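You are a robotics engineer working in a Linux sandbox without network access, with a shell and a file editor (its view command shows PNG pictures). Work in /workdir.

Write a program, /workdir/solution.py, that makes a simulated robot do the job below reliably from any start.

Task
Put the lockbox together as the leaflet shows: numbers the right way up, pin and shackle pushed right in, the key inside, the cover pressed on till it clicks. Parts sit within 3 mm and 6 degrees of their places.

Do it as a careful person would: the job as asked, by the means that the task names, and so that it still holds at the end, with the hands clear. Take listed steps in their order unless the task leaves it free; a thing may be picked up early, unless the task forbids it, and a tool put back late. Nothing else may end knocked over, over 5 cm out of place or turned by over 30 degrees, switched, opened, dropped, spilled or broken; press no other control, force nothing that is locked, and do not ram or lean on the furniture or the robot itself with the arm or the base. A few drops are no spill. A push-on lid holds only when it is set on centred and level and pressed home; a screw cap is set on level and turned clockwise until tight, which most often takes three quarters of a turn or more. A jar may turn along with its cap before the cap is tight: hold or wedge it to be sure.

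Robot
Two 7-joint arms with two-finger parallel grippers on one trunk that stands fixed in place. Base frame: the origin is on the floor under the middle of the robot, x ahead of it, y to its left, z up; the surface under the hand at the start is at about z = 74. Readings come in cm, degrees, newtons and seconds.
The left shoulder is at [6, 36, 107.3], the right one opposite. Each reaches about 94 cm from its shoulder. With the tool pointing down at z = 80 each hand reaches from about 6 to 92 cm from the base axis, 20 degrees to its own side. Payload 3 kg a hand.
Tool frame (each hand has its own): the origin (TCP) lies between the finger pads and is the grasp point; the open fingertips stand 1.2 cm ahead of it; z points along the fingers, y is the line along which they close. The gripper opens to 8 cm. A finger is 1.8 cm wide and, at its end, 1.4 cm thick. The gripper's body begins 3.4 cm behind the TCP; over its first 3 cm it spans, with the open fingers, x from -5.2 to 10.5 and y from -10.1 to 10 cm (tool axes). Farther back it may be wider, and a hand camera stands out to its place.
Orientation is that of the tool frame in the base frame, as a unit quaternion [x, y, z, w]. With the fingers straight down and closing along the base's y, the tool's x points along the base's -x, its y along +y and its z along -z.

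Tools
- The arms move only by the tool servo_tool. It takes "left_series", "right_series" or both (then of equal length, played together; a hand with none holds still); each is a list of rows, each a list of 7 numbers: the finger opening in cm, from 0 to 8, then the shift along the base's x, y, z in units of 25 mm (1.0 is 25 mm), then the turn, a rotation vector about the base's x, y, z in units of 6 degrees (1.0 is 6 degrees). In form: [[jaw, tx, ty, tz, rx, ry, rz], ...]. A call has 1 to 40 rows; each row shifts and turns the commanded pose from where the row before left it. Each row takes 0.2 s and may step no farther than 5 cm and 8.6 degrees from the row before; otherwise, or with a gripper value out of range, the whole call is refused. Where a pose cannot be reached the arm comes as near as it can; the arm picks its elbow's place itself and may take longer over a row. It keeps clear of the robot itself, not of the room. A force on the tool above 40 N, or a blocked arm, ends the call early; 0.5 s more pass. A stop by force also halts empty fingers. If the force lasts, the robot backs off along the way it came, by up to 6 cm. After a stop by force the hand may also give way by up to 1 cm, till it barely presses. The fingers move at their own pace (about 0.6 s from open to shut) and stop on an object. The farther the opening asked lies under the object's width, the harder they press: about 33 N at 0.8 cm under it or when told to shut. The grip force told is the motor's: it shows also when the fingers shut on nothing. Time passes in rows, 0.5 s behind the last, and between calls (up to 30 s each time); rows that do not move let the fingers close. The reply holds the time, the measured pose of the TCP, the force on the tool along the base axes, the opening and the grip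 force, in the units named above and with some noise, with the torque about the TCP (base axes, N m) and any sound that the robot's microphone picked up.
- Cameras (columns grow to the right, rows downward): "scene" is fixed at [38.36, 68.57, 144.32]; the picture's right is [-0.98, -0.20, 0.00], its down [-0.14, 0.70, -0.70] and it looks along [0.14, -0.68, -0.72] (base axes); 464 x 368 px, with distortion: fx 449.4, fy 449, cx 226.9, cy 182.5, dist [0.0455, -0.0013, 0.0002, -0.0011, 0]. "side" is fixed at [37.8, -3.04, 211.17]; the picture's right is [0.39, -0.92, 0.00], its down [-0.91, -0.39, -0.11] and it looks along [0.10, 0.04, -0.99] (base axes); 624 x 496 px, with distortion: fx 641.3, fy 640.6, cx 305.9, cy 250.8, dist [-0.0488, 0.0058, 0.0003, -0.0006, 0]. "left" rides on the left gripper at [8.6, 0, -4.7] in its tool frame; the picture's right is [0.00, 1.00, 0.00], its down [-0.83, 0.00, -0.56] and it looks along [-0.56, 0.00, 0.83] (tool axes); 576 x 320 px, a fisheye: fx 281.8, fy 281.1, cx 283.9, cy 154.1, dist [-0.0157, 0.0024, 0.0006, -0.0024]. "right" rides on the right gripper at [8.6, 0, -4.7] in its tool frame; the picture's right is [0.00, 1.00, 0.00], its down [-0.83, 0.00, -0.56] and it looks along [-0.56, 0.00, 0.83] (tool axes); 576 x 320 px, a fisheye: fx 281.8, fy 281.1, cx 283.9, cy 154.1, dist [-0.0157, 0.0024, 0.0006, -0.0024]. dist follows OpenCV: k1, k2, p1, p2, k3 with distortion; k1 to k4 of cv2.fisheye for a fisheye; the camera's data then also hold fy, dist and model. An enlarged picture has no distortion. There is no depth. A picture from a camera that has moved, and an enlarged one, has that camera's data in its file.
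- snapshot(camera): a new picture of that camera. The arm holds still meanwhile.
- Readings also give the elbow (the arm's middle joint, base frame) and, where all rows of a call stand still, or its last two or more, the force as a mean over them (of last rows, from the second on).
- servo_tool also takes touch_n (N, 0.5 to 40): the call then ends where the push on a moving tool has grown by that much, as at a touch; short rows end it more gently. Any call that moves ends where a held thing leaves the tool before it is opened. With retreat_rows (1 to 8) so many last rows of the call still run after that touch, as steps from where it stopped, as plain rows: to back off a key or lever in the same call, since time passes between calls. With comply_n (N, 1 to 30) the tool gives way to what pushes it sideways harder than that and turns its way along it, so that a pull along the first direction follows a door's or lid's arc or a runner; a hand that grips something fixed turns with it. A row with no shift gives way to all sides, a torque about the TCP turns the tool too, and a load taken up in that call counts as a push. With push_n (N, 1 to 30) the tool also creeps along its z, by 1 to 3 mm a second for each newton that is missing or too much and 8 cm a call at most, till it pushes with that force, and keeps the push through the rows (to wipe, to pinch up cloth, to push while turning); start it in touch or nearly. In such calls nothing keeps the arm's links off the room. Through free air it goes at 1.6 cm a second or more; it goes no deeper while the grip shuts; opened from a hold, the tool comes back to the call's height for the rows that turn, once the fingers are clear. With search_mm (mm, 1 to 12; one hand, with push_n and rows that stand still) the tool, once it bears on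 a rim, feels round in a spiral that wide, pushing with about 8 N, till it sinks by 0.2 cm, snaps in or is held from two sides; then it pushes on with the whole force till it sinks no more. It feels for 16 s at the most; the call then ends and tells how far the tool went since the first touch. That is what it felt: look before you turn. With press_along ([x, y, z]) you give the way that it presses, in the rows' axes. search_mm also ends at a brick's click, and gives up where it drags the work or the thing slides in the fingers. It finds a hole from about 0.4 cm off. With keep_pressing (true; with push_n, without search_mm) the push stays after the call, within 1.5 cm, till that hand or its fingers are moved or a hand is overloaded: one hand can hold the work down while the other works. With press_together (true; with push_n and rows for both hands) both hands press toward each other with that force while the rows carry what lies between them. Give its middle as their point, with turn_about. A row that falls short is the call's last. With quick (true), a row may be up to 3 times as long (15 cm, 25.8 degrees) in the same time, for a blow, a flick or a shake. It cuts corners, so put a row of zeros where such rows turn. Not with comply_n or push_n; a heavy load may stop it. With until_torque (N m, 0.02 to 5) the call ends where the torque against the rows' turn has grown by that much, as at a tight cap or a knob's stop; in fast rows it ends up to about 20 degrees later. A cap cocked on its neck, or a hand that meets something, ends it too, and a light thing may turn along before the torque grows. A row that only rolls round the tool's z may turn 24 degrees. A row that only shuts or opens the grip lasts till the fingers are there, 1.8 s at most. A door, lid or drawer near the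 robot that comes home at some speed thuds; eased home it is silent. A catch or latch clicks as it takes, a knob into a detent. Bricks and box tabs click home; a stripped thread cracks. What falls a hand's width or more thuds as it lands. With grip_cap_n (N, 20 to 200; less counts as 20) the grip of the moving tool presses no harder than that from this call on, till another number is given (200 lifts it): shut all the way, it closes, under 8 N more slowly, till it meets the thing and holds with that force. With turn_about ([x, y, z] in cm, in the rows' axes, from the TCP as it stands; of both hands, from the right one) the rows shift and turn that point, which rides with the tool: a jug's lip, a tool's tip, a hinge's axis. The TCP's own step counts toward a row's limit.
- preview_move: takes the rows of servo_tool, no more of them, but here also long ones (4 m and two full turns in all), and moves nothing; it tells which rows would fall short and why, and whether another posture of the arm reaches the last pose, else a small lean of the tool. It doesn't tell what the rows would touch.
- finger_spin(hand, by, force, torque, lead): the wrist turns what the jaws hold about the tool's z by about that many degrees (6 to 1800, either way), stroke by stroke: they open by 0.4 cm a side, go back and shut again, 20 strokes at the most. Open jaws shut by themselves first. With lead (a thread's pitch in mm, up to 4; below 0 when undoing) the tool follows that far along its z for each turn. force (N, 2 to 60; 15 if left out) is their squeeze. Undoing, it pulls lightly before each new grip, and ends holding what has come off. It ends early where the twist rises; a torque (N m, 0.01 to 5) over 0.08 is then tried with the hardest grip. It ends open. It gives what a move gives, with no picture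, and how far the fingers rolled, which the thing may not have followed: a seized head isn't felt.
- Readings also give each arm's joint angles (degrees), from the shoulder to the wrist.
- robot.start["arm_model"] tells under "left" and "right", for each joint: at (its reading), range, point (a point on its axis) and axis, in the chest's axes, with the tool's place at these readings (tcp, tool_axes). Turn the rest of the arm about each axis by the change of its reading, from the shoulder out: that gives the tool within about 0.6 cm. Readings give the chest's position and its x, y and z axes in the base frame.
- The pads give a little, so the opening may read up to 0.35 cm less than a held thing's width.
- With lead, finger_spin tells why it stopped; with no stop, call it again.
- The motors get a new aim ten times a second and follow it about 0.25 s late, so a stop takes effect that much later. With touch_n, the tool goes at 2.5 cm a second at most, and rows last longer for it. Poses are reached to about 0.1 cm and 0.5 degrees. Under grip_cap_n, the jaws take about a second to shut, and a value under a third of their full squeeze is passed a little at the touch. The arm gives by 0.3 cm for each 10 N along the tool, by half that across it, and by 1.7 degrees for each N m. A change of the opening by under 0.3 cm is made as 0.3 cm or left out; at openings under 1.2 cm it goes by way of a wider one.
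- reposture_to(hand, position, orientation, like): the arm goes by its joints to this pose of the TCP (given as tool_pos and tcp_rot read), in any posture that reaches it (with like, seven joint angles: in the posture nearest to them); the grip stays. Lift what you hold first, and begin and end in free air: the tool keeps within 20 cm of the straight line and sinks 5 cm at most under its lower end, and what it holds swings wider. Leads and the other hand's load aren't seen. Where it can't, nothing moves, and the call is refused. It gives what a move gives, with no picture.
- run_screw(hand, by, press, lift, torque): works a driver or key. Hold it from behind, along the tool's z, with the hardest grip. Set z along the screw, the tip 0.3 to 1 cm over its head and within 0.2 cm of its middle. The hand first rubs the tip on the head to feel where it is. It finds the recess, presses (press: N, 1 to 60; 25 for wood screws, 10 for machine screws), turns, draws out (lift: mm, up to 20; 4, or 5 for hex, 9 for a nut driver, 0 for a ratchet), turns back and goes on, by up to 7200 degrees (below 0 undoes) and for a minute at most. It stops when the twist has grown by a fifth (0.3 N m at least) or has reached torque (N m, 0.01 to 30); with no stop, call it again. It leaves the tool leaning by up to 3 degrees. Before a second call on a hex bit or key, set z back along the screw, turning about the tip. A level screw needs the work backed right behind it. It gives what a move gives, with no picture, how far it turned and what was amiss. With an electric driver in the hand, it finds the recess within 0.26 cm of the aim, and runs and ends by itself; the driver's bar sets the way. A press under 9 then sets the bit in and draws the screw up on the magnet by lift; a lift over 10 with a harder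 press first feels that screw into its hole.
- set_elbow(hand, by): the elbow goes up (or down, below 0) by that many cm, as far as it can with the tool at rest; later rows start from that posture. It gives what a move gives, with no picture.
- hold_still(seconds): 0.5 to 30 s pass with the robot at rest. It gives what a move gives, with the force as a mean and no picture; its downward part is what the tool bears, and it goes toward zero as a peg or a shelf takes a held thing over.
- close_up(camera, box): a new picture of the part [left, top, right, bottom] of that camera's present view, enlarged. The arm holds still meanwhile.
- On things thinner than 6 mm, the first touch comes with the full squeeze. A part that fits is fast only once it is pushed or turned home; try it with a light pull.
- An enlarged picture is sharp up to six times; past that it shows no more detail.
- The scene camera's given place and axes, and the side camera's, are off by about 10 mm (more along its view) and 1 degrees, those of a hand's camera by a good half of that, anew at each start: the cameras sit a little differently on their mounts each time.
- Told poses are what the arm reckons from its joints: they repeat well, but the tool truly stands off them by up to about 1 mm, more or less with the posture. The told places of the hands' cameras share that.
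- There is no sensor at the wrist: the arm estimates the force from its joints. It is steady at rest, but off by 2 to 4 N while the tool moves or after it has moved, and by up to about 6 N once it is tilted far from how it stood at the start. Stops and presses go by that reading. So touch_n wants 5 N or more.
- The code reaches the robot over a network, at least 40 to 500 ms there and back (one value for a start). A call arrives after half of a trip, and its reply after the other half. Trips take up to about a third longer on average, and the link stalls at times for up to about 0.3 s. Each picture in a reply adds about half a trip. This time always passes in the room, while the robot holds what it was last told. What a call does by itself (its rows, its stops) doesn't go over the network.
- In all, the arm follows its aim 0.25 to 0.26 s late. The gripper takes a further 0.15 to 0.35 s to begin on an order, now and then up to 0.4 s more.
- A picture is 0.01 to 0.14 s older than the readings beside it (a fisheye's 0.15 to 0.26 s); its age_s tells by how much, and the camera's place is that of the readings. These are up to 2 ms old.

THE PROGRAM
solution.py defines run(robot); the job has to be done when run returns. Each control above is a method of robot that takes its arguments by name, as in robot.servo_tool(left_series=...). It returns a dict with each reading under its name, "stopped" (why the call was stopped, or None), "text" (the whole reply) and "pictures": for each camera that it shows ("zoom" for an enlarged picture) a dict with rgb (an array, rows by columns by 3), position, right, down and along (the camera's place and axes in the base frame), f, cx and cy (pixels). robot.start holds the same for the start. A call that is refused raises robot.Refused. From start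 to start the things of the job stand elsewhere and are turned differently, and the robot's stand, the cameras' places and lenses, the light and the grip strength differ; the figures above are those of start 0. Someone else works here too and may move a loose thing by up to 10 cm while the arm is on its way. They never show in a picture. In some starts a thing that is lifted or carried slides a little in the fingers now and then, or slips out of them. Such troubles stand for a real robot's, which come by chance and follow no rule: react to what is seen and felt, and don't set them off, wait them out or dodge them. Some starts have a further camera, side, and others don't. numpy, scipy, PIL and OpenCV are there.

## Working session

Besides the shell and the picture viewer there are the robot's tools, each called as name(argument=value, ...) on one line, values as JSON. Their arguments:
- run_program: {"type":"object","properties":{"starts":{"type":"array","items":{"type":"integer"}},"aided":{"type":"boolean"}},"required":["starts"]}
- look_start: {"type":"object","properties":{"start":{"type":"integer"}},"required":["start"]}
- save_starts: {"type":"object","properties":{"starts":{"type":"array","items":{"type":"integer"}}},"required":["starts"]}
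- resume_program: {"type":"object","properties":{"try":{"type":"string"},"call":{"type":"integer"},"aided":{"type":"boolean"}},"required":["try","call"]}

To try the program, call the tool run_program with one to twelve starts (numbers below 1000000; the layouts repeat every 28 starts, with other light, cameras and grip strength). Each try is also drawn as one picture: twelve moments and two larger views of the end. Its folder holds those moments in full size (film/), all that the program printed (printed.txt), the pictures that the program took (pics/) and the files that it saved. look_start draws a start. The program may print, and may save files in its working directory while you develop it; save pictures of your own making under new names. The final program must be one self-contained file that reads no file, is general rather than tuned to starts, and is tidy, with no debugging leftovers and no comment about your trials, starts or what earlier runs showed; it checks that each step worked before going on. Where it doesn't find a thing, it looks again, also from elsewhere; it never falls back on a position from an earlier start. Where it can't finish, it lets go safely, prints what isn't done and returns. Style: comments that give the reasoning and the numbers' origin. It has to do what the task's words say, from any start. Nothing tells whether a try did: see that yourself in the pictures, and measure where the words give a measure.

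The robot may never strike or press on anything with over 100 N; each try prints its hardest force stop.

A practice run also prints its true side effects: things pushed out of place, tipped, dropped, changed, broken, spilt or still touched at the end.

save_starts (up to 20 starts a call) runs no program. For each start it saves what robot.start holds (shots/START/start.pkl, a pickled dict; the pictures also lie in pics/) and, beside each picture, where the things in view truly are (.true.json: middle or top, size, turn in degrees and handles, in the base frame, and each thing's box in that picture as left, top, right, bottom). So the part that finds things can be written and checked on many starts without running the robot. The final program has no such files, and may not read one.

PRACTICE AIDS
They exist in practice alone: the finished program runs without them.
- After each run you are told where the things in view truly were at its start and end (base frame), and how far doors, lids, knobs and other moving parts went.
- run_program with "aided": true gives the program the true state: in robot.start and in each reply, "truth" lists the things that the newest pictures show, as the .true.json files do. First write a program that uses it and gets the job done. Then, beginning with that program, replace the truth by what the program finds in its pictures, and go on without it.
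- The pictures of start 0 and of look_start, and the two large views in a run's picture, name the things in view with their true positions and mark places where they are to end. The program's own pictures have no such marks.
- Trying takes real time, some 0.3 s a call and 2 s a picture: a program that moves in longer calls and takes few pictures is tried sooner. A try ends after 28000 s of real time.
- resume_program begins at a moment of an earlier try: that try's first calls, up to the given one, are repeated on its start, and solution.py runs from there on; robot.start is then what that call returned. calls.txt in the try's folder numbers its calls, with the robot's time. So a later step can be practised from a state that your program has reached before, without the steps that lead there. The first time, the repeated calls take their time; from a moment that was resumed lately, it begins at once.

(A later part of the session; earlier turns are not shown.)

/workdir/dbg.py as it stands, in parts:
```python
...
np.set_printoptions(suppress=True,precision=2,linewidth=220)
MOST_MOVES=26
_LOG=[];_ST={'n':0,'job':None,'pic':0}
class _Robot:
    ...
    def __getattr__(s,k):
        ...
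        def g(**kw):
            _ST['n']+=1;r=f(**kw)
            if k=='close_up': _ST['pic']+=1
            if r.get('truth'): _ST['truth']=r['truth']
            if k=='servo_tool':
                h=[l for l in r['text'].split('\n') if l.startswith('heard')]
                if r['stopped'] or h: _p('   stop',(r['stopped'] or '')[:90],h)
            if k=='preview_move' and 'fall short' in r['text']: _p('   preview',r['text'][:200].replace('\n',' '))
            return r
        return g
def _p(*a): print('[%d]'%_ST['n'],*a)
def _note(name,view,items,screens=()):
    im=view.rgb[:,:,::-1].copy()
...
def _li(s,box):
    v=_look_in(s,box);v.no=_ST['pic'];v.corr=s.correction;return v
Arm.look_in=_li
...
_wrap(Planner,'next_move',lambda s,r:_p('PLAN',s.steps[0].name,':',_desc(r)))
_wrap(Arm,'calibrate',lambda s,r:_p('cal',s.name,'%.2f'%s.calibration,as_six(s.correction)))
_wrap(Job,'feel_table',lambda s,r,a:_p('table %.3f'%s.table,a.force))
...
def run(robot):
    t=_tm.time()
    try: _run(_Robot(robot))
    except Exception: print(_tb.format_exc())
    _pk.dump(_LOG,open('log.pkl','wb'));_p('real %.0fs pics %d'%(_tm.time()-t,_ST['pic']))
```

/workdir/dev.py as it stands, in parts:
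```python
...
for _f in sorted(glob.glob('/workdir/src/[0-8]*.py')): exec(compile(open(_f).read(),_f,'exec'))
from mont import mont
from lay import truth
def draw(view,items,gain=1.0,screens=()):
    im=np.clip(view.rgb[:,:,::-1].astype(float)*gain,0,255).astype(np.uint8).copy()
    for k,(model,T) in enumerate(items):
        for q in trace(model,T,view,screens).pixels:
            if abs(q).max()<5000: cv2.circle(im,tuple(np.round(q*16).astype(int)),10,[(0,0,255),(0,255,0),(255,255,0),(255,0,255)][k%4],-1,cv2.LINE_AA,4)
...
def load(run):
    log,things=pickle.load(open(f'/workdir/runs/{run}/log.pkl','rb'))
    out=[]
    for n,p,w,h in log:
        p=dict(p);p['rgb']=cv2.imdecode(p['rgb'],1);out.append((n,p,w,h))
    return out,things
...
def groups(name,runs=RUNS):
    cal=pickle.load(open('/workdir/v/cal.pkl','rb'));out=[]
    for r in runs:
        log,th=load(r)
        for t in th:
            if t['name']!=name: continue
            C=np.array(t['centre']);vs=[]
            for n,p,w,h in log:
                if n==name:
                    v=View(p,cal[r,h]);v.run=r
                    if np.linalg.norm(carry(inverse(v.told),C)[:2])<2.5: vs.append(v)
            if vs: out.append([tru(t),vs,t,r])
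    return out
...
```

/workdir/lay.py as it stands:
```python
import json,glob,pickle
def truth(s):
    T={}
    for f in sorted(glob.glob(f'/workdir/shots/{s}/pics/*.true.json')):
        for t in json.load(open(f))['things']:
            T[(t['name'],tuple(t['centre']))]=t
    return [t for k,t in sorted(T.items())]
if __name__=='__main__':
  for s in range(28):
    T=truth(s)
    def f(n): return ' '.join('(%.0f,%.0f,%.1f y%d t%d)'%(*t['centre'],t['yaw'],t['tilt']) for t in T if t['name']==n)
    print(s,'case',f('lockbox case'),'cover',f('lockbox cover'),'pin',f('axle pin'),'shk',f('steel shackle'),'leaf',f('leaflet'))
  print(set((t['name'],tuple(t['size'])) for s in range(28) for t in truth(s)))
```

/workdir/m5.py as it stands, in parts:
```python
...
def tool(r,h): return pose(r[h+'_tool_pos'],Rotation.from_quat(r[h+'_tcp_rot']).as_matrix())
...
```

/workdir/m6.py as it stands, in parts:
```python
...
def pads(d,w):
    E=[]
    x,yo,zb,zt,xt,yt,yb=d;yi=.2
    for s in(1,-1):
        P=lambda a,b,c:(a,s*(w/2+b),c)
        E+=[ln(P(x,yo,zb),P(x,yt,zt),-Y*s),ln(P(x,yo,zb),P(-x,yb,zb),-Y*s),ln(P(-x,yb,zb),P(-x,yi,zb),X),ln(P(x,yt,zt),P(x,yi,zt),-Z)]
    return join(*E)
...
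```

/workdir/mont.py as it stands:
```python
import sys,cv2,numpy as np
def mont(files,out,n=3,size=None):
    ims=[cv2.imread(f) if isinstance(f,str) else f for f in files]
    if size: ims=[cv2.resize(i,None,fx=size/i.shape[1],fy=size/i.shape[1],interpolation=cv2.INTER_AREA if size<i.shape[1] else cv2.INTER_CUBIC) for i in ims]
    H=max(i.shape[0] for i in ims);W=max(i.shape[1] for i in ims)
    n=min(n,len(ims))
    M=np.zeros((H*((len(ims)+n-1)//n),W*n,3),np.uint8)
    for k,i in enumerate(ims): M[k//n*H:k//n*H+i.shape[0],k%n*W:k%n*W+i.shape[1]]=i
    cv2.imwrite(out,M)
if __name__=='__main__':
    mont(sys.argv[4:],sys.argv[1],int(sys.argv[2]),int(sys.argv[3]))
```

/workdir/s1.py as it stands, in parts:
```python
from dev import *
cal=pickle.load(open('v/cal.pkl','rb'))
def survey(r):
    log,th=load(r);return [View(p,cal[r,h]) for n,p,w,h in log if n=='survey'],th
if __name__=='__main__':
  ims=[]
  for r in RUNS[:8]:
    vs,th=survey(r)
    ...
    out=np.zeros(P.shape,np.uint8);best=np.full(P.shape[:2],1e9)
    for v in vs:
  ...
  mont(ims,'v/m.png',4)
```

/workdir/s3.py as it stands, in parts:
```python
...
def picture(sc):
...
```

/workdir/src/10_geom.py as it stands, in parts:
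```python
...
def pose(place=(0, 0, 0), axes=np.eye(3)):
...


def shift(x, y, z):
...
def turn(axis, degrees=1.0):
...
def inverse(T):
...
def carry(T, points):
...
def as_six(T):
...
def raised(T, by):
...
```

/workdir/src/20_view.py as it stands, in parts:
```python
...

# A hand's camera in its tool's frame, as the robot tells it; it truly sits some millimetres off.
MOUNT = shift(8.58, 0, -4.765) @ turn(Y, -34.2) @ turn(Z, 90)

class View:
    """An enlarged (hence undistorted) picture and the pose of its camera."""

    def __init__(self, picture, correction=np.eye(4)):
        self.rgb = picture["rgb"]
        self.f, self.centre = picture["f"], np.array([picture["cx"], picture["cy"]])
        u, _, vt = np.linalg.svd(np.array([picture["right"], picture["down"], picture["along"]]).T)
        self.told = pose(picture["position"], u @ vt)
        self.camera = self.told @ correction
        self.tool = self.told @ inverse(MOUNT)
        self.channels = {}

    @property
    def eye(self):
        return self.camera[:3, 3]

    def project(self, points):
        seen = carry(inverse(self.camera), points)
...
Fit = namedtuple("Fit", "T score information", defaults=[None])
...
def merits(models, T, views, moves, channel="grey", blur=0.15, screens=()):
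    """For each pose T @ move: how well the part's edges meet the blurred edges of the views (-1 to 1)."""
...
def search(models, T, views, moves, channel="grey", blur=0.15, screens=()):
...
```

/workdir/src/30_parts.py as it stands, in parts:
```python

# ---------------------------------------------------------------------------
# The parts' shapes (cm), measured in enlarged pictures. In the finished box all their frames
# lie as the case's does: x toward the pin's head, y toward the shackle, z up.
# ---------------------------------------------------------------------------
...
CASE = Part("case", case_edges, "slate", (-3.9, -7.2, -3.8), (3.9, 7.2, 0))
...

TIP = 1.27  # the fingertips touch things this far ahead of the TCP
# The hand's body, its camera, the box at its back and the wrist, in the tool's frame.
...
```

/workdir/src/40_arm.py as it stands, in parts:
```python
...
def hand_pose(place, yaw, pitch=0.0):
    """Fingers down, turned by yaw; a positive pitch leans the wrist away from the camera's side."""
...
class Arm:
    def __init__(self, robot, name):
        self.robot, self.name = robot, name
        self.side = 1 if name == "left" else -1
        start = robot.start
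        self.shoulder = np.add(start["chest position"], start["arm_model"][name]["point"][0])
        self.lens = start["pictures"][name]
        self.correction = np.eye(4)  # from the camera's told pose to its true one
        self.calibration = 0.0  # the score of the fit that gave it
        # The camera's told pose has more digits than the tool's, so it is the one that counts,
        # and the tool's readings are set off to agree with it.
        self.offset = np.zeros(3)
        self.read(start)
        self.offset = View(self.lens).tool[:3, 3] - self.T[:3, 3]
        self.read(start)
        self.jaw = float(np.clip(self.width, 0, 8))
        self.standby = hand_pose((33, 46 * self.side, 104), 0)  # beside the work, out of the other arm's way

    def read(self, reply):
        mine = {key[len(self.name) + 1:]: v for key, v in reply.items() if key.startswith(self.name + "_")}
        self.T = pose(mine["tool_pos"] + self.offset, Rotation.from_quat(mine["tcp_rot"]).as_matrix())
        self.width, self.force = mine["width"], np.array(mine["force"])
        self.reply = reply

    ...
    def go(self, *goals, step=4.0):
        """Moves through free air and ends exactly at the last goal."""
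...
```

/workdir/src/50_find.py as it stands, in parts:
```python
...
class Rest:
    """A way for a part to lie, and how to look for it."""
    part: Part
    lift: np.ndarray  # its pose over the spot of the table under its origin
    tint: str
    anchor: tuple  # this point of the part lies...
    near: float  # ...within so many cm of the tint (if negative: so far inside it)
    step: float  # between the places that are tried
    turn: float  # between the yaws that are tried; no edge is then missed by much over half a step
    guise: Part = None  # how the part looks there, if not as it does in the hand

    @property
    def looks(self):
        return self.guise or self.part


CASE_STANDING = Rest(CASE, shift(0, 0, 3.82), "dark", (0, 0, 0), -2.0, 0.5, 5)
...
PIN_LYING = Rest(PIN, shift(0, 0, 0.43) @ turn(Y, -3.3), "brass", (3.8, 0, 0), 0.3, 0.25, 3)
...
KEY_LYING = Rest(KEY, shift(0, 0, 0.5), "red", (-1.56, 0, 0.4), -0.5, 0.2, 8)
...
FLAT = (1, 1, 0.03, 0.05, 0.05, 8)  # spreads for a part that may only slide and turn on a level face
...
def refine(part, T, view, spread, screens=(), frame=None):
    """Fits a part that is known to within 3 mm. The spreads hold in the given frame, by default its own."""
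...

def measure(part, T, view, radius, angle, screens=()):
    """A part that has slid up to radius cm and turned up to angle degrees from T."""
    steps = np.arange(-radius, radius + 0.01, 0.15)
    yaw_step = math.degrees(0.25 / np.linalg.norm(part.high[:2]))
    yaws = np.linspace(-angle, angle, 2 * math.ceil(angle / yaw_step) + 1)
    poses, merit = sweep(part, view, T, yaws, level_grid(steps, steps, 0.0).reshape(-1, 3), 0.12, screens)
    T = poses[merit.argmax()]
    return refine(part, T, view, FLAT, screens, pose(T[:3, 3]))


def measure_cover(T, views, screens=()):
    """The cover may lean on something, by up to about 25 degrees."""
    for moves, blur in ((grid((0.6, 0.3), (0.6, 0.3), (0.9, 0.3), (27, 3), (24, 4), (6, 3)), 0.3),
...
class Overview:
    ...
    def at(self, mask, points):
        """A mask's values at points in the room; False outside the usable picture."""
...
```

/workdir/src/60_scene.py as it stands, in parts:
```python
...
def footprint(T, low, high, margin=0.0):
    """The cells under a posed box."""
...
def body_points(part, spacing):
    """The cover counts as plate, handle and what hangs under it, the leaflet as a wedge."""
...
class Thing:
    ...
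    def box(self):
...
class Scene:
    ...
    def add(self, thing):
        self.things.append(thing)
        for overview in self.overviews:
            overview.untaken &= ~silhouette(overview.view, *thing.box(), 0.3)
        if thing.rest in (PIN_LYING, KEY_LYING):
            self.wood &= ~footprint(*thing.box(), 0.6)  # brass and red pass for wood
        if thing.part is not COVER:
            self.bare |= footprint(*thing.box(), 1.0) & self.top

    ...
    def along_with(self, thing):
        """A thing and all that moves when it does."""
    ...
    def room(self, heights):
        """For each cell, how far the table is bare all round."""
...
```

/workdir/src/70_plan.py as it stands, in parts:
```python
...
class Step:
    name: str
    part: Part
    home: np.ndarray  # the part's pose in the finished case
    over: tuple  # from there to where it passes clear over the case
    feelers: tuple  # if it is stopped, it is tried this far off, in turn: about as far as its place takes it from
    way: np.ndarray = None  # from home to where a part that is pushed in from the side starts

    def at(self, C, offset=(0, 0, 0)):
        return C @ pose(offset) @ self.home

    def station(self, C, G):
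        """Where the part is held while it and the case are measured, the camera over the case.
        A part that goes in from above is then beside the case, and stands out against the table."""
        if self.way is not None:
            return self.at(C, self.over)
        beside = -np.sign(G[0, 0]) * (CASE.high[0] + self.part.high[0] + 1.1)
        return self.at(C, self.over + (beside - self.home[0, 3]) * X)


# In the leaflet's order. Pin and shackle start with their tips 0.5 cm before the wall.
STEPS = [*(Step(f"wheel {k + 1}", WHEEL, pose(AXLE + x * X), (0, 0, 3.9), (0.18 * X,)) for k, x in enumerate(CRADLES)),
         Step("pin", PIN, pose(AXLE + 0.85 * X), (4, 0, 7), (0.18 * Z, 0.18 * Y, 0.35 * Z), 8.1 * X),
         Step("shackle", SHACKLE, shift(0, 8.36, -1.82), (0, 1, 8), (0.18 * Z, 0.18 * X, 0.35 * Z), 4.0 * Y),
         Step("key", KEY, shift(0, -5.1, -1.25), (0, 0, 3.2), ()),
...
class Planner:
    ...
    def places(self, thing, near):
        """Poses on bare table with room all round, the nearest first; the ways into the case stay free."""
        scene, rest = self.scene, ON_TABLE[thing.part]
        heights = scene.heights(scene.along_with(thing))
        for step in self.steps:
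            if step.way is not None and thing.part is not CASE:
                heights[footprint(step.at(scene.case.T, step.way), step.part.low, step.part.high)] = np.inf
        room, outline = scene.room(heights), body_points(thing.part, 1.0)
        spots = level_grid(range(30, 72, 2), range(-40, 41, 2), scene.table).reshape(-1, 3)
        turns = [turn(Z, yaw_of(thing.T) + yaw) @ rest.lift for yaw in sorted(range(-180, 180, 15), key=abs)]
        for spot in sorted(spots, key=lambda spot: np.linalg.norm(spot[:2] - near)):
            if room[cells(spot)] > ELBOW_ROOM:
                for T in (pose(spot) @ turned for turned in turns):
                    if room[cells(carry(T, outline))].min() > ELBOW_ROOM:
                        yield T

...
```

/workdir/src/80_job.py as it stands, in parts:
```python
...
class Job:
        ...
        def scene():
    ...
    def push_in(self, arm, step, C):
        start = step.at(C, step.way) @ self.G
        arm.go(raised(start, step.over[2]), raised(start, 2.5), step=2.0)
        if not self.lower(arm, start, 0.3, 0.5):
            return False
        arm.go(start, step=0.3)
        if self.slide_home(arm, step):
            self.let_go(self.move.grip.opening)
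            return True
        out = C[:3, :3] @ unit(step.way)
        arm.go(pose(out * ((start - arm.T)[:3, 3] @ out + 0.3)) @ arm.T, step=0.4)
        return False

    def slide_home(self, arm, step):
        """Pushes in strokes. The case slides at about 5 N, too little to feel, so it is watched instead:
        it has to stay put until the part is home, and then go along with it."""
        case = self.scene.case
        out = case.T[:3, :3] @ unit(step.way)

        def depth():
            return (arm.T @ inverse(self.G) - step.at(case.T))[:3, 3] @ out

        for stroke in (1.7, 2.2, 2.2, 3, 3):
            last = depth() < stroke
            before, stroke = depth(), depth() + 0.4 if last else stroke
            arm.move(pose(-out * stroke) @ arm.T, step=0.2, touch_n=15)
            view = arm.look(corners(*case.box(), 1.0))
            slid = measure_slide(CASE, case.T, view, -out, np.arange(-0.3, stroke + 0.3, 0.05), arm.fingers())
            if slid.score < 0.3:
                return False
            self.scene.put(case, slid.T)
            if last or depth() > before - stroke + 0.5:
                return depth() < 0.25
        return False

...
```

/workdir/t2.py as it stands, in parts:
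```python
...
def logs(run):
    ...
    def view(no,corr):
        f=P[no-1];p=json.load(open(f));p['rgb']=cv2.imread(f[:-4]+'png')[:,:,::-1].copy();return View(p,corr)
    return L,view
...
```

run_program(starts=[13,27], aided=true)

```text
start 13: the program ran to its end; ended at 71 s after 54 calls; force stops 0; side effects: none; picture: runs/032_start13/film.png
truly, at the start (base frame, cm): lockbox case middle [68.3, -3.0, 75.9], turned -90.0 degrees; number wheel middle [58.7, -12.7, 75.5], turned 133.0 degrees; number wheel middle [57.0, -2.3, 75.5], turned 152.0 degrees; number wheel middle [56.2, -7.4, 75.5], turned 60.0 degrees; axle pin middle [53.6, -36.8, 74.5], turned -8.0 degrees; steel shackle middle [77.2, -21.5, 76.2], turned -75.0 degrees; door key middle [49.9, 0.3, 74.5], turned -60.0 degrees; lockbox cover middle [53.0, 20.0, 76.5], turned -108.0 degrees; cover rest block middle [53.0, 20.0, 75.2], turned -108.0 degrees; wheel holder middle [56.0, -25.0, 74.8], turned -90.0 degrees; shackle block middle [76.0, -21.8, 74.9], turned -75.0 degrees; leaflet middle [94.2, 0.5, 87.3], turned -92.0 degrees
truly, at the end (base frame, cm): lockbox case middle [68.3, -3.0, 75.9], turned -90.0 degrees; number wheel middle [58.7, -12.7, 75.5], turned 133.0 degrees; number wheel middle [57.0, -2.3, 75.5], turned 152.0 degrees; number wheel middle [56.2, -7.4, 75.5], turned 60.0 degrees; axle pin middle [53.6, -36.8, 74.5], turned -8.0 degrees; steel shackle middle [77.2, -21.5, 76.2], turned -75.0 degrees; door key middle [49.9, 0.3, 74.5], turned -60.0 degrees; lockbox cover middle [53.0, 20.0, 76.5], turned -108.0 degrees; wheel holder middle [56.0, -25.0, 74.8], turned -90.0 degrees; cover rest block middle [53.0, 20.0, 75.2], turned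 -108.0 degrees
left start offset [-0.051  0.053 -0.035]
start base [-0.04   0.071 -0.033] tool [ 0.04   0.071  0.033 -0.042  0.119  0.016] [64.26, 18.54, 98.92]
((45, 20, 100), 0) base [-0.058  0.034 -0.029] tool [ 0.058  0.034  0.029 -0.023  0.09  -0.017] [45.02, 19.99, 99.99]
((45, 20, 85), 0) base [-0.051  0.015 -0.014] tool [ 0.051  0.015  0.014 -0.04   0.129 -0.012] [44.99, 20.01, 84.97]
((45, 20, 85), -90) base [-0.042  0.049  0.023] tool [ 0.049 -0.042 -0.023  0.037  0.021 -0.048] [44.94, 19.94, 85.07]
((45, 20, 85), -180) base [-0.078  0.041  0.01 ] tool [-0.078 -0.041 -0.01  -0.019 -0.102 -0.001] [45.05, 19.94, 85.04]
((65, 0, 90), -180) base [-0.084 -0.031 -0.005] tool [-0.084  0.03   0.006  0.02  -0.073 -0.002] [65.04, 0.03, 90.11]
right start offset [-0.217 -0.039 -0.107]
start base [-0.216 -0.049 -0.097] tool [ 0.216 -0.049  0.097  0.001  0.078 -0.009] [59.22, -36.94, 103.41]
((45, 20, 100), 0) base [-0.198 -0.049 -0.109] tool [ 0.198 -0.049  0.109 -0.018  0.09   0.007] [45.0, -20.04, 99.97]
((45, 20, 85), 0) base [-0.179 -0.051 -0.1  ] tool [ 0.179 -0.051  0.1    0.005  0.103  0.002] [44.93, -20.0, 84.94]
((45, 20, 85), -90) base [-0.042 -0.203 -0.073] tool [ 0.203  0.042  0.073 -0.131 -0.048  0.049] [44.97, -19.98, 85.06]
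((45, 20, 85), -180) base [ 0.143 -0.045 -0.061] tool [ 0.143  0.045  0.062  0.022 -0.188 -0.017] [44.91, -19.98, 85.04]
((65, 0, 90), -180) base [ 0.12  -0.047 -0.119] tool [ 0.12   0.048  0.118  0.006 -0.129 -0.071] [64.99, 0.02, 89.99]

start 27: the program ran to its end; ended at 78 s after 62 calls; force stops 0; side effects: none; picture: runs/032_start27/film.png
truly, at the start (base frame, cm): lockbox case middle [70.7, 11.5, 75.9], turned 116.0 degrees; number wheel middle [49.2, -10.1, 75.5], turned 169.0 degrees; number wheel middle [71.2, -22.4, 75.5], turned -50.0 degrees; number wheel middle [49.0, -17.7, 75.5], turned -60.0 degrees; axle pin middle [61.6, -26.7, 74.5], turned 157.0 degrees; steel shackle middle [73.0, -4.0, 76.2], turned -100.0 degrees; door key middle [56.5, 17.3, 74.5], turned -18.0 degrees; lockbox cover middle [74.2, 38.6, 76.0], turned 96.0 degrees; cover rest block middle [74.9, 30.6, 75.2], turned -120.0 degrees; wheel holder middle [61.0, -15.0, 74.8], turned -90.0 degrees; shackle block middle [71.7, -3.8, 74.9], turned -100.0 degrees; leaflet middle [95.3, 16.1, 87.3], turned -94.0 degrees
truly, at the end (base frame, cm): lockbox case middle [70.7, 11.5, 75.9], turned 116.0 degrees; number wheel middle [49.2, -10.1, 75.5], turned 169.0 degrees; number wheel middle [71.2, -22.4, 75.5], turned -50.0 degrees; number wheel middle [49.0, -17.7, 75.5], turned -60.0 degrees; axle pin middle [61.6, -26.7, 74.5], turned 157.0 degrees; steel shackle middle [73.0, -4.0, 76.2], turned -100.0 degrees; door key middle [56.5, 17.3, 74.5], turned -18.0 degrees; lockbox cover middle [74.2, 38.6, 76.0], turned 96.0 degrees
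left start offset [ 0.318 -0.028 -0.379]
start base [ 0.317 -0.017 -0.371] tool [-0.317 -0.017  0.371  0.043  0.038  0.024] [60.01, 23.22, 102.09]
((45, 20, 100), 0) base [ 0.309 -0.036 -0.356] tool [-0.309 -0.036  0.356  0.042  0.008  0.017] [44.95, 20.0, 100.01]
((45, 20, 85), 0) base [ 0.3   -0.036 -0.354] tool [-0.3   -0.036  0.354  0.045 -0.003  0.017] [45.03, 19.98, 85.02]
((45, 20, 85), -90) base [ 0.033 -0.297 -0.361] tool [-0.298  0.032  0.36   0.044 -0.126 -0.011] [45.0, 20.06, 84.99]
((45, 20, 85), -180) base [-0.184  0.013 -0.342] tool [-0.182 -0.012  0.344 -0.041  0.042  0.019] [44.92, 20.02, 85.01]
((65, 0, 90), -180) base [-0.207 -0.022 -0.346] tool [-0.205  0.023  0.347 -0.039  0.015  0.028] [65.05, -0.03, 90.01]
right start offset [0.007 0.045 0.   ]
start base [0.007 0.045 0.   ] tool [-0.007  0.045 -0.     0.015  0.033  0.092] [55.58, -30.15, 107.75]
((45, 20, 100), 0) base [0.047 0.027 0.01 ] tool [-0.047  0.027 -0.01   0.012 -0.078 -0.032] [44.96, -19.94, 100.02]
((45, 20, 85), 0) base [-0.005  0.047  0.04 ] tool [ 0.006  0.047 -0.04   0.023 -0.042  0.028] [45.04, -19.98, 85.01]
((45, 20, 85), -90) base [-0.006  0.05   0.006] tool [-0.05   0.006 -0.006 -0.034 -0.003  0.005] [45.02, -19.96, 84.99]
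((45, 20, 85), -180) base [0.002 0.073 0.023] tool [ 0.003 -0.073 -0.023 -0.033 -0.08   0.033] [44.98, -20.03, 84.98]
((65, 0, 90), -180) base [-0.004  0.044  0.028] tool [-0.004 -0.044 -0.028 -0.013 -0.059  0.025] [65.0, -0.02, 90.06]
```

```bash
cd /workdir; cat > ed.py <<'E'
def sub(f,a,b):
    f=f if '/' in f or f.endswith('.py') else __import__('glob').glob('/workdir/src/%s*.py'%f)[0]
    s=open(f).read();assert s.count(a)==1,(f,s.count(a),a);open(f,'w').write(s.replace(a,b))
def span(f,a,b,new):
    f=f if '/' in f or f.endswith('.py') else __import__('glob').glob('/workdir/src/%s*.py'%f)[0]
    s=open(f).read();assert s.count(a)==1,(f,s.count(a),a);i=s.index(a);j=len(s) if b is None else s.index(b,i);open(f,'w').write(s[:i]+new+s[j:])
E
python3 - <<'E'
from ed import *
span('20',"# A hand's camera in its tool's frame","    @property\n    def eye",'''class View:
    """An enlarged (hence undistorted) picture, the pose of the tool, and that of the camera on the tool."""

    def __init__(self, picture, tool, mount):
        self.rgb = picture["rgb"]
        self.f, self.centre = picture["f"], np.array([picture["cx"], picture["cy"]])
        self.tool, self.camera = tool, tool @ mount
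        self.channels = {}

''')
sub('20',"""# ---------------------------------------------------------------------------

class View""","""# ---------------------------------------------------------------------------

class View""")
E
grep -n "MOUNT\|correction" src/*.py | cut -c1-150; python3 - <<'E'
import json,glob,numpy as np
for f in sorted(glob.glob('/workdir/runs/030_start2/pics/*_zoom.json'))[:6]:
    p=json.load(open(f));print({k:(np.round(v,3).tolist() if not isinstance(v,str) else v) for k,v in p.items() if k in('along','f','cx','cy','position')})
import pickle
st=pickle.load(open('/workdir/shots/0/start.pkl','rb'))
for k,v in st['arm_model']['left'].items(): print(k,np.round(v,2).tolist())
E
```

```text
src/40_arm.py:34:        self.correction = np.eye(4)  # from the camera's told pose to its true one
src/40_arm.py:132:        seen = carry(inverse(self.T @ MOUNT @ self.correction), points)
src/40_arm.py:144:        view = View(reply["pictures"]["zoom"], self.correction)
src/40_arm.py:155:                view.camera = MOUNT
src/40_arm.py:162:            self.correction, self.calibration = inverse(pads.T @ MOUNT) @ MOUNT, pads.score
src/40_arm.py:167:        return pose(target - carry(T @ MOUNT, Z * distance)) @ T
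src/80_job.py:91:        self.travel(arm, raised(T, self.table + 38 - (T @ MOUNT)[2, 3]))
{'position': [24.41, 46.0, 108.76], 'along': [0.563, 0.0, -0.826], 'f': 684.6, 'cx': -167.3, 'cy': -53.2}
{'position': [24.41, 46.0, 108.76], 'along': [0.563, 0.0, -0.826], 'f': 684.3, 'cx': 747.4, 'cy': -53.9}
{'position': [24.41, 46.0, 108.77], 'along': [0.563, 0.0, -0.826], 'f': 916.7, 'cx': 16.9, 'cy': -104.5}
{'position': [24.41, 46.0, 108.77], 'along': [0.563, 0.0, -0.826], 'f': 915.4, 'cx': 561.8, 'cy': -104.4}
{'position': [24.4, -46.01, 108.75], 'along': [0.563, -0.001, -0.827], 'f': 684.6, 'cx': -167.3, 'cy': -53.2}
{'position': [24.4, -46.01, 108.75], 'along': [0.563, -0.001, -0.827], 'f': 684.3, 'cx': 747.4, 'cy': -53.9}
at [20.01, 4.57, 4.38, 120.59, -0.47, 54.82, 24.61]
range [[-164.0, 164.0], [-99.0, 99.0], [-164.0, 164.0], [6.0, 174.0], [-164.0, 164.0], [-33.0, 179.0], [-209.0, 119.0]]
point [[6.0, 36.0, 0.0], [6.0, 36.0, 0.0], [8.36, 35.14, 31.5], [15.85, 31.74, 30.84], [48.74, 16.74, 15.49], [48.74, 16.74, 15.49], [56.75, 13.07, 4.79]]
axis [[0.0, 0.0, -1.0], [0.34, 0.94, 0.0], [-0.07, 0.03, -1.0], [0.41, 0.91, -0.01], [-0.74, 0.34, 0.58], [0.42, 0.91, 0.0], [-0.0, -0.0, 1.0]]Traceback (most recent call last):
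  File "<stdin>", line 6, in <module>
    return _wrapfunc(a, 'round', decimals=decimals, out=out)
    return _wrapit(obj, method, *args, **kwds)
    result = getattr(arr, method)(*args, **kwds)
numpy._core._exceptions._UFuncOutputCastingError: Cannot cast ufunc 'multiply' output from dtype('float64') to dtype('bool') with casting rule 'same_kind'
```

```bash
cd /workdir; python3 - <<'E'
from ed import *
span('40',"        self.correction = np.eye(4)","        self.jaw = float(np.clip",'''        self.read(start)
        # The camera's pose on the tool: at first as it is told, which is some millimetres off.
        u, _, vt = np.linalg.svd(np.array([self.lens[axis] for axis in ("right", "down", "along")]).T)
        self.mount = self.told_mount = inverse(self.T) @ pose(self.lens["position"], u @ vt)
        self.calibration = 0.0  # the score of the fit that gave the mount
''')
sub('40','pose(mine["tool_pos"] + self.offset, ','pose(mine["tool_pos"], ')
sub('40','self.width, self.force = mine["width"], np.array(mine["force"])','self.width, self.force, self.joints = mine["width"], np.array(mine["force"]), mine["joint angles"]')
sub('40','self.T @ MOUNT @ self.correction','self.T @ self.mount')
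sub('40','''        view = View(reply["pictures"]["zoom"], self.correction)
        self.T = view.tool
        return view
''','''        return View(reply["pictures"]["zoom"], self.T, self.mount)
''')
sub('40','view.camera = MOUNT','view.camera = self.told_mount')
sub('40','self.correction, self.calibration = inverse(pads.T @ MOUNT) @ MOUNT, pads.score','self.mount, self.calibration = inverse(pads.T) @ self.told_mount, pads.score')
sub('40','carry(T @ MOUNT, Z','carry(T @ self.mount, Z')
sub('80','(T @ MOUNT)[2, 3]','(T @ arm.mount)[2, 3]')
sub('30','TIP = 1.27','TIP = 1.24')
# the case's height is taken from the picture
sub('50','''    return refine(part, T, view, FLAT, screens, pose(T[:3, 3]))


def measure_cover''','''    # The case is large enough for its size in the picture to tell its height better than the table does.
    return refine(part, T, view, (1, 1, 0.2, *FLAT[3:]) if part is CASE else FLAT, screens, pose(T[:3, 3]))


def measure_cover''')
sub('50','''                    T = poses[merit.argmax()]
                    found = refine(part, T, self.view, FLAT, self.hand, pose(T[:3, 3]))
                    sharp = search(part.edges, found.T, [self.view], np.eye(4)[None], part.channel, 0.08, self.hand)
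                    yield Fit(found.T, sharp.score * (0.5 + 0.5 * found.score))
''','''                    T = poses[merit.argmax()]
                    # Blurred, the case looks much the same either way round.
                    for yaw in (0, 180) if part is CASE else (0,):
                        found = refine(part, T @ turn(Z, yaw), self.view, FLAT, self.hand, pose(T[:3, 3]))
                        yield Fit(found.T, contrast(part, found.T, self.view, self.hand) * (0.5 + 0.5 * found.score))
''')
sub('50','''def measure(part, T''','''def contrast(part, T, view, screens):
    """How strong the part's edges are in the picture, up to 1."""
    return merits(part.edges, T, [view], np.eye(4)[None], part.channel, 0.08, screens)[0]


def measure(part, T''')
sub('60','''        if thing.rest in (PIN_LYING, KEY_LYING):
            self.wood &= ~footprint(*thing.box(), 0.6)  # brass and red pass for wood''','''        if thing.rest in (PIN_LYING, KEY_LYING, CASE_STANDING, None):
            self.wood &= ~footprint(*thing.box(), 1.0 if thing.T[2, 3] > self.table + 2 else 0.6)  # brass and red pass for wood''')
sub('70','''        room, outline = scene.room(heights), body_points(thing.part, 1.0)
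''','''        room = scene.room(heights)
        outline = np.concatenate([carry(inverse(thing.T) @ other.T, body_points(other.part, 1.0))
                                  for other in scene.along_with(thing)])
''')
span('70','    def station(self',"\n\n# In the leaflet's",'''    def station(self, C, G):
        """Where the part is held while it and the case are measured: beside the case, where it stands
        out against the table. The camera is then over the case, or leans so as to see it."""
        if self.way is None:
            beside = -np.sign(G[0, 0]) * (CASE.high[0] + self.part.high[0] + 1.1)
            return self.at(C, self.over + (beside - self.home[0, 3]) * X)
        return self.at(C, self.way + self.over) @ G @ turn(Y, 30) @ inverse(G)
''')
sub('70','(4, 0, 7), (0.18 * Z, 0.18 * Y, 0.35 * Z)','(0, 0, 4.5), (0.18 * Z, 0.18 * Y, 0.35 * Z)')
sub('70','shift(0, 8.36, -1.82), (0, 1, 8), (0.18 * Z, 0.18 * X, 0.35 * Z), 4.0 * Y','shift(0, 8.5, -1.82), (0, 0, 4.5), (0.18 * Z, 0.18 * X, 0.35 * Z), 3.95 * Y')
sub('70',"# from there to where it passes clear over the case","# from there to where it is clear of the case's top")
sub('80','arm.go(raised(start, step.over[2]), raised(start, 2.5), step=2.0)','arm.go(raised(start, 3), step=1.5)')
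sub('80','return depth() < 0.25','return depth() < 0.35')
E
cat > t5.py <<'E'
from dev import *
T=hand_pose((0,0,0),0,0)
print((T@turn(Y,30))[:3,:3].round(2),hand_pose((0,0,0),0,30)[:3,:3].round(2))
E
python3 t5.py; cat p1.py | head -50; cat s3.py
```

```text
[[-0.87  0.   -0.5 ]
 [ 0.    1.    0.  ]
 [ 0.5   0.   -0.87]] [[-0.87  0.   -0.5 ]
 [ 0.    1.    0.  ]
 [ 0.5   0.   -0.87]]
from dev import *
import time,types
def fake(s):
    th=truth(s);sc=Scene.__new__(Scene);sc.table=74.;sc.things=[];sc.overviews=[]
    sc.fixed=np.full(MAP_SHAPE,-np.inf);sc.wood=np.zeros(MAP_SHAPE,bool)
    sc.top=np.zeros(MAP_SHAPE,bool);sc.top[int((EDGE.get(s%14,25)-10)/.25):]=True;sc.bare=sc.top.copy()
    for t in th:
        n=t['name'];c=t['centre'];T=tru(t);sz=np.array(t['size'])
        if n=='leaflet': sc.stamp(sc.fixed,LEAFLET,shift(c[0],c[1],74)@turn(Z,t['yaw'])@shift(0,-9.65,0))
        elif 'block' in n or 'holder' in n: sc.wood|=footprint(T,-sz/2,sz/2)
        elif 'cover' in n: sc.things.append(Thing(COVER,COVER_LYING,T))
        else:
            rest={'lockbox case':CASE_STANDING,'number wheel':WHEEL_STANDING,'axle pin':PIN_IN_GROOVE if c[2]>75 else PIN_LYING,'steel shackle':SHACKLE_ON_BLOCK,'door key':KEY_LYING}[n]
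            sc.things.append(Thing(rest.part,rest,sc.on_table(T,rest)))
    return sc
EDGE=dict(enumerate([23,23,18,28,18,33,23,23,28,23,18,23,28,18]))
def desc(m):
    l,y=lean_and_yaw(m.grip.G)
    return '%s:%s%s%s'%(m.thing.part.name[:3],m.arm.name[0].upper(),'' if not m.grip.cost else '(c%d)'%m.grip.cost,'' if m.place is None else '->(%d,%d,%d)'%(*m.place[:2,3],yaw_of(m.place)))
if __name__=='__main__':
  for s in range(int(sys.argv[1]),28,int(sys.argv[2])):
    rb=types.SimpleNamespace(start=pickle.load(open('shots/%d/start.pkl'%s,'rb')));arms=[Arm(rb,'left'),Arm(rb,'right')]
    sc=fake(s);steps=list(STEPS);out=[];t0=time.time();c0=sc.case.T
    for k in range(16):
        if not steps: break
        if not sc.of(steps[0].part): out.append('no '+steps[0].name);steps.pop(0);continue
        m=Planner(arms,sc,steps,[]).next_move()
        if not m: out.append('STUCK '+steps[0].name);break
        out.append(desc(m))
        if m.place is None: m.thing.rest=None;m.thing.T=steps.pop(0).at(sc.case.T)
        else: m.thing.rest=ON_TABLE[m.thing.part];sc.put(m.thing,m.place)
    print(s,'%.0fs (%d,%d,%d)'%(time.time()-t0,*c0[:2,3],yaw_of(c0)),*out,flush=True)
from s1 import *
import time
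NAMES={'case':'lockbox case','cover':'lockbox cover','wheel':'number wheel','pin':'axle pin','shackle':'steel shackle','key':'door key','leaflet':'leaflet'}
def err(part,T,th):
    t=min((t for t in th if t['name']==NAMES[part.name]),key=lambda t:np.linalg.norm(np.array(t['centre'])[:2]-T[:2,3]))
    e=(yaw_of(T)-t['yaw']+180)%360-180
    if part is WHEEL: e=(e+90)%180-90
    return np.linalg.norm(np.array(t['centre'])[:2]-T[:2,3]),T[2,3]-t['centre'][2],e
def picture(sc):
    h=sc.heights();im=np.zeros(MAP_SHAPE+(3,),np.uint8);im[sc.bare]=(200,200,200);k=h>74
    im[k]=cv2.applyColorMap(np.uint8(np.clip((h-74)*30,0,255)),cv2.COLORMAP_JET)[k];return np.ascontiguousarray(im[::-1,::-1][60:,40:-40])
if __name__=='__main__':
  ims=[]
  for r in RUNS[int(sys.argv[1])::int(sys.argv[2])]:
    vs,th=survey(r);t0=time.time()
    f=find_leaflet(vs[3],74);e=find_near_edge(vs[4],74)
    sc=Scene([vs[i] for i in(1,2,4,5,7,8)],f.T,e,74.)
    for rests,n in(([CASE_STANDING],1),([COVER_LYING],1),([KEY_LYING],1),([PIN_LYING],1),([SHACKLE_ON_BLOCK],1),([WHEEL_STANDING],3)): sc.find(rests,n,[])
    print(r[4:],'%.0fs edge %.1f %.0f'%(time.time()-t0,e[0,3],yaw_of(e)),*['%s %.1f %.1f %d|'%(t.part.name[:3],*err(t.part,t.T,th)) for t in sc.things],flush=True)
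    cv2.imwrite('v/map_%s.png'%r,picture(sc))
```

```bash
cd /workdir; python3 - <<'E'
from ed import *
s=open('dev.py').read()
s=s.replace("from mont import mont\n","""from mont import mont
MOUNT = shift(8.58, 0, -4.765) @ turn(Y, -34.2) @ turn(Z, 90)
def oldview(p,corr=np.eye(4)):
    u,_,vt=np.linalg.svd(np.array([p['right'],p['down'],p['along']]).T);told=pose(p['position'],u@vt)
    v=View(p,told@inverse(MOUNT),MOUNT@corr);v.told=told;return v
""").replace("v=View(p,cal","v=oldview(p,cal").replace("return View(p,corr)","return oldview(p,corr)")
open('dev.py','w').write(s)
s=open('s1.py').read().replace('View(','oldview(');open('s1.py','w').write(s)
s=open('t2.py').read();s=s[:s.index("if __name__")].replace("return View(p,corr)","return View(p,*corr) if isinstance(corr,tuple) else oldview(p,corr)");open('t2.py','w').write(s)
sub('dbg.py','v.corr=s.correction','v.corr=(s.T,s.mount)')
sub('dbg.py','as_six(s.correction)','as_six(inverse(s.told_mount)@s.mount)')
sub('dbg.py',"""            if k=='preview_move' and""","""            if k=='servo_tool' and 'short' in r['text']: _p('   short',r['text'][:160].replace('\\n',' '))
            if 'clock' in r: _ST['t']=r['clock']
            if k=='servo_tool':
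                h='left' if 'left_series' in kw else 'right';_J.append((_ST['n'],h,r[h+'_tool_pos'],r[h+'_joint angles']))
            if k=='preview_move' and""")
sub('dbg.py',"_LOG=[];","_LOG=[];_J=[];")
sub('dbg.py',"def _p(*a): print('[%d]'%_ST['n'],*a)","def _p(*a): print('[%d] %.0fs'%(_ST['n'],_ST.get('t',0)),*a)")
sub('dbg.py',"_pk.dump(_LOG,open('log.pkl','wb'));","_pk.dump(_LOG,open('log.pkl','wb'));_pk.dump(_J,open('joints.pkl','wb'));")
sub('dbg.py',"def _p(*a): print(","def _p(*a):\n  with open('dbg.txt','a') as f: print(")
sub('dbg.py',"_ST.get('t',0)),*a)","_ST.get('t',0)),*a,file=f)\n_print=print\ndef print(*a,file=None):\n    if file is None: _p('!!',*a);_print(*[str(x)[:70] if 'Traceback' not in str(x) else str(x)[-600:] for x in a])\n    else: _print(*a,file=file)")
sub('dbg.py',"MOST_MOVES=26","MOST_MOVES=20")
E
export OMP_NUM_THREADS=1; (python3 p1.py 0 2 > /tmp/a.txt & python3 p1.py 1 2 > /tmp/b.txt; wait); sort -n /tmp/a.txt /tmp/b.txt | cut -c1-200
```

```text
0 3s (60,0,89) cas:L->(36,-8,14) whe:L whe:L whe:R pin:R sha:R key:L cov:L
1 2s (69,14,99) cas:L->(44,0,99) whe:L whe:R whe:L pin:R sha:R cov:L->(40,30,22) key:L cov:L
2 2s (64,7,-59) cas:L->(34,-10,-14) whe:L whe:L whe:L(c1)->(48,0,-22) whe:L pin:R sha:R key:L cov:L
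3 2s (78,6,-64) cas:L->(42,0,-154) whe:R whe:R whe:L pin:L sha:R(c1)->(36,-12,63) sha:L key:R cov:L
4 1s (40,-6,37) whe:R whe:L whe:L pin:R sha:R key:L cov:L
5 3s (63,16,180) cas:L->(44,0,-165) whe:R whe:L whe:R pin:R sha:R(c2)->(58,-10,-75) sha:L key:L cov:L
6 2s (75,12,66) cas:L->(44,0,-53) whe:L whe:R whe:R pin:R sha:R key:L cov:L
7 2s (42,-1,163) cas:L->(44,0,-152) whe:L whe:L whe:L pin:R(c1)->(44,-16,112) pin:L sha:R key:L cov:L
8 2s (75,-3,161) cas:R->(44,0,-49) whe:R whe:L whe:R pin:R sha:R(c2)->(50,-12,34) sha:R key:L cov:L
9 2s (49,3,-104) cas:L->(44,0,-59) whe:L whe:L whe:R pin:R sha:R cov:L->(40,22,-19) key:L cov:R
10 2s (42,-19,169) cas:R->(44,0,-41) whe:R whe:R whe:R pin:L(c1)->(48,-14,34) pin:R sha:R key:L cov:L
11 2s (58,9,-26) cas:L->(38,2,-40) whe:R whe:L(c1)->(50,4,151) whe:L whe:L pin:R sha:R key:L cov:L
12 2s (69,14,-4) cas:L->(44,0,-139) whe:L whe:L whe:L(c1)->(48,8,29) whe:L pin:L sha:R(c1)->(54,6,-121) sha:R key:L cov:L
13 3s (68,-3,-89) cas:R->(40,2,0) whe:R whe:R whe:R pin:R sha:R key:L cov:L
14 2s (71,4,-109) cas:L->(44,0,-140) whe:L whe:R whe:L(c3)->(50,6,18) whe:L pin:L sha:R(c2)->(42,-14,53) sha:R key:L cov:L
15 1s (44,-6,-151) whe:R whe:L whe:R(c1)->(52,-4,-152) whe:R pin:L sha:R key:L cov:L
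16 2s (71,7,170) cas:L->(44,0,-55) whe:R whe:L whe:L pin:R sha:R key:L cov:L
17 2s (55,7,-31) cas:L->(44,0,103) whe:R whe:R whe:L(c1)->(48,10,-39) whe:L pin:R sha:R key:L cov:L
18 3s (72,0,79) cas:L->(44,-2,19) whe:L whe:R whe:R(c1)->(50,-14,-106) whe:R pin:R sha:R key:L cov:L
19 1s (55,-1,96) whe:R whe:R whe:R(c2)->(42,4,-116) whe:R pin:R sha:R key:L cov:L
20 2s (72,4,-166) cas:L->(42,4,-46) whe:R whe:R whe:L pin:R sha:R key:L cov:L
21 1s (60,-7,103) whe:R whe:R whe:L pin:R sha:R(c1)->(44,-2,108) sha:R key:R cov:L
22 2s (74,15,15) cas:L->(42,2,-45) whe:R whe:R whe:R pin:R sha:R key:L cov:L
23 2s (65,14,-102) cas:L->(38,-2,48) whe:L whe:R whe:R pin:R sha:R key:L cov:L
24 1s (54,1,129) whe:R whe:R whe:L(c1)->(44,4,156) whe:L pin:R sha:R key:R cov:L
25 2s (74,-2,-111) cas:R->(44,0,-51) whe:R whe:R whe:R pin:R sha:R key:L cov:L
26 2s (72,3,-13) cas:L->(44,0,-149) whe:L whe:L whe:L pin:L sha:R key:L cov:L
27 2s (70,11,116) cas:L->(44,0,-94) whe:R whe:R whe:R pin:R(c3)->(48,-14,-113) pin:L sha:R key:L cov:L
```

```bash
cd /workdir; python3 - <<'E'
from lay import truth
print([[t['tilt'] for t in truth(s) if t['name']=='number wheel'] for s in range(28)])
print([[t['tilt'] for t in truth(s) if t['name']=='door key'] for s in range(28)])
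import json;print(json.dumps(json.load(open('shots/0/pics/'+sorted(__import__('os').listdir('shots/0/pics'))[2])))[:900])
E
ls v | head -50; ls runs/003_start0/pics | head -30
```

```text
[[0, 0, 0], [0, 0, 0], [0, 0, 0], [0, 0, 0], [0, 0, 0], [0, 0, 0], [0, 0, 0], [0, 0, 0], [0, 0, 0], [0, 0, 0], [0, 0, 0], [0, 0, 0], [0, 0, 0], [0, 0, 0], [0, 0, 0], [0, 0, 0], [0, 0, 0], [0, 0, 0], [0, 0, 0], [0, 0, 0], [0, 0, 0], [0, 0, 0], [0, 0, 0], [0, 0, 0], [0, 56, 0], [0, 0, 0], [0, 0, 0], [0, 0, 0]]
[[0], [0], [0], [0], [0], [0], [0], [0], [0], [1], [0], [0], [0], [0], [0], [0], [0], [0], [0], [0], [0], [0], [0], [0], [0], [0], [0], [0]]
{"time_s": 0.0, "things": [{"name": "lockbox case", "centre": [60.7, 0.2, 75.9], "size": [7.8, 14.4, 3.8], "yaw": 89.0, "tilt": 0, "foot_top_z": [74.0, 77.8], "box": [133, 40, 223, 159]}, {"name": "number wheel", "centre": [49.8, -18.0, 75.5], "size": [1.2, 3.1, 3.1], "yaw": -166.0, "tilt": 0, "foot_top_z": [74.0, 77.1], "box": [48, 30, 72, 51]}, {"name": "number wheel", "centre": [44.5, -7.4, 75.5], "size": [1.2, 3.1, 3.1], "yaw": -142.0, "tilt": 0, "foot_top_z": [74.0, 77.1], "box": [98, -29, 129, 1]}, {"name": "number wheel", "centre": [57.9, 15.0, 75.5], "size": [1.2, 3.1, 3.1], "yaw": -71.0, "tilt": 0, "foot_top_z": [74.0, 77.1], "box": [290, 62, 309, 91]}, {"name": "axle pin", "centre": [59.7, -18.5, 75.5], "size": [9.1, 1.3, 1.3], "yaw": -91.0, "tilt": 0, "foot_top_z": [74.8, 76.1], "box": [52, 95, 95, 110]}, {"name": "steel shackle", "centre": [76.9, -18.9, 76.2], "size": [5.7, 9
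L13.pkl
a.png
b.png
band.pkl
c.png
cal.pkl
cal9.pkl
casecal.pkl
fing.pkl
m.png
m_left.png
m_right.png
m_scene.png
m_side.png
map_009_start0.png
map_009_start1.png
map_010_start10.png
map_010_start11.png
map_010_start12.png
map_010_start13.png
map_010_start2.png
map_010_start3.png
map_010_start4.png
map_010_start5.png
map_010_start6.png
map_010_start7.png
map_010_start8.png
map_010_start9.png
o1.txt
o2.txt
wheels.pkl
x13.pkl
000_left.json
000_left.png
000_right.json
000_right.png
000_scene.json
000_scene.png
000_side.json
000_side.png
002_zoom.json
002_zoom.png
003_zoom.json
003_zoom.png
004_zoom.json
004_zoom.png
005_zoom.json
005_zoom.png
006_zoom.json
006_zoom.png
007_left.json
007_left.png
```

```bash
cd /workdir; python3 mont.py v/m.png 3 500 runs/003_start0/pics/00[2-6]_zoom.png runs/030_start2/pics/$(ls runs/030_start2/pics | grep zoom.png | sed -n 13p)
```

```text
(no output)
```

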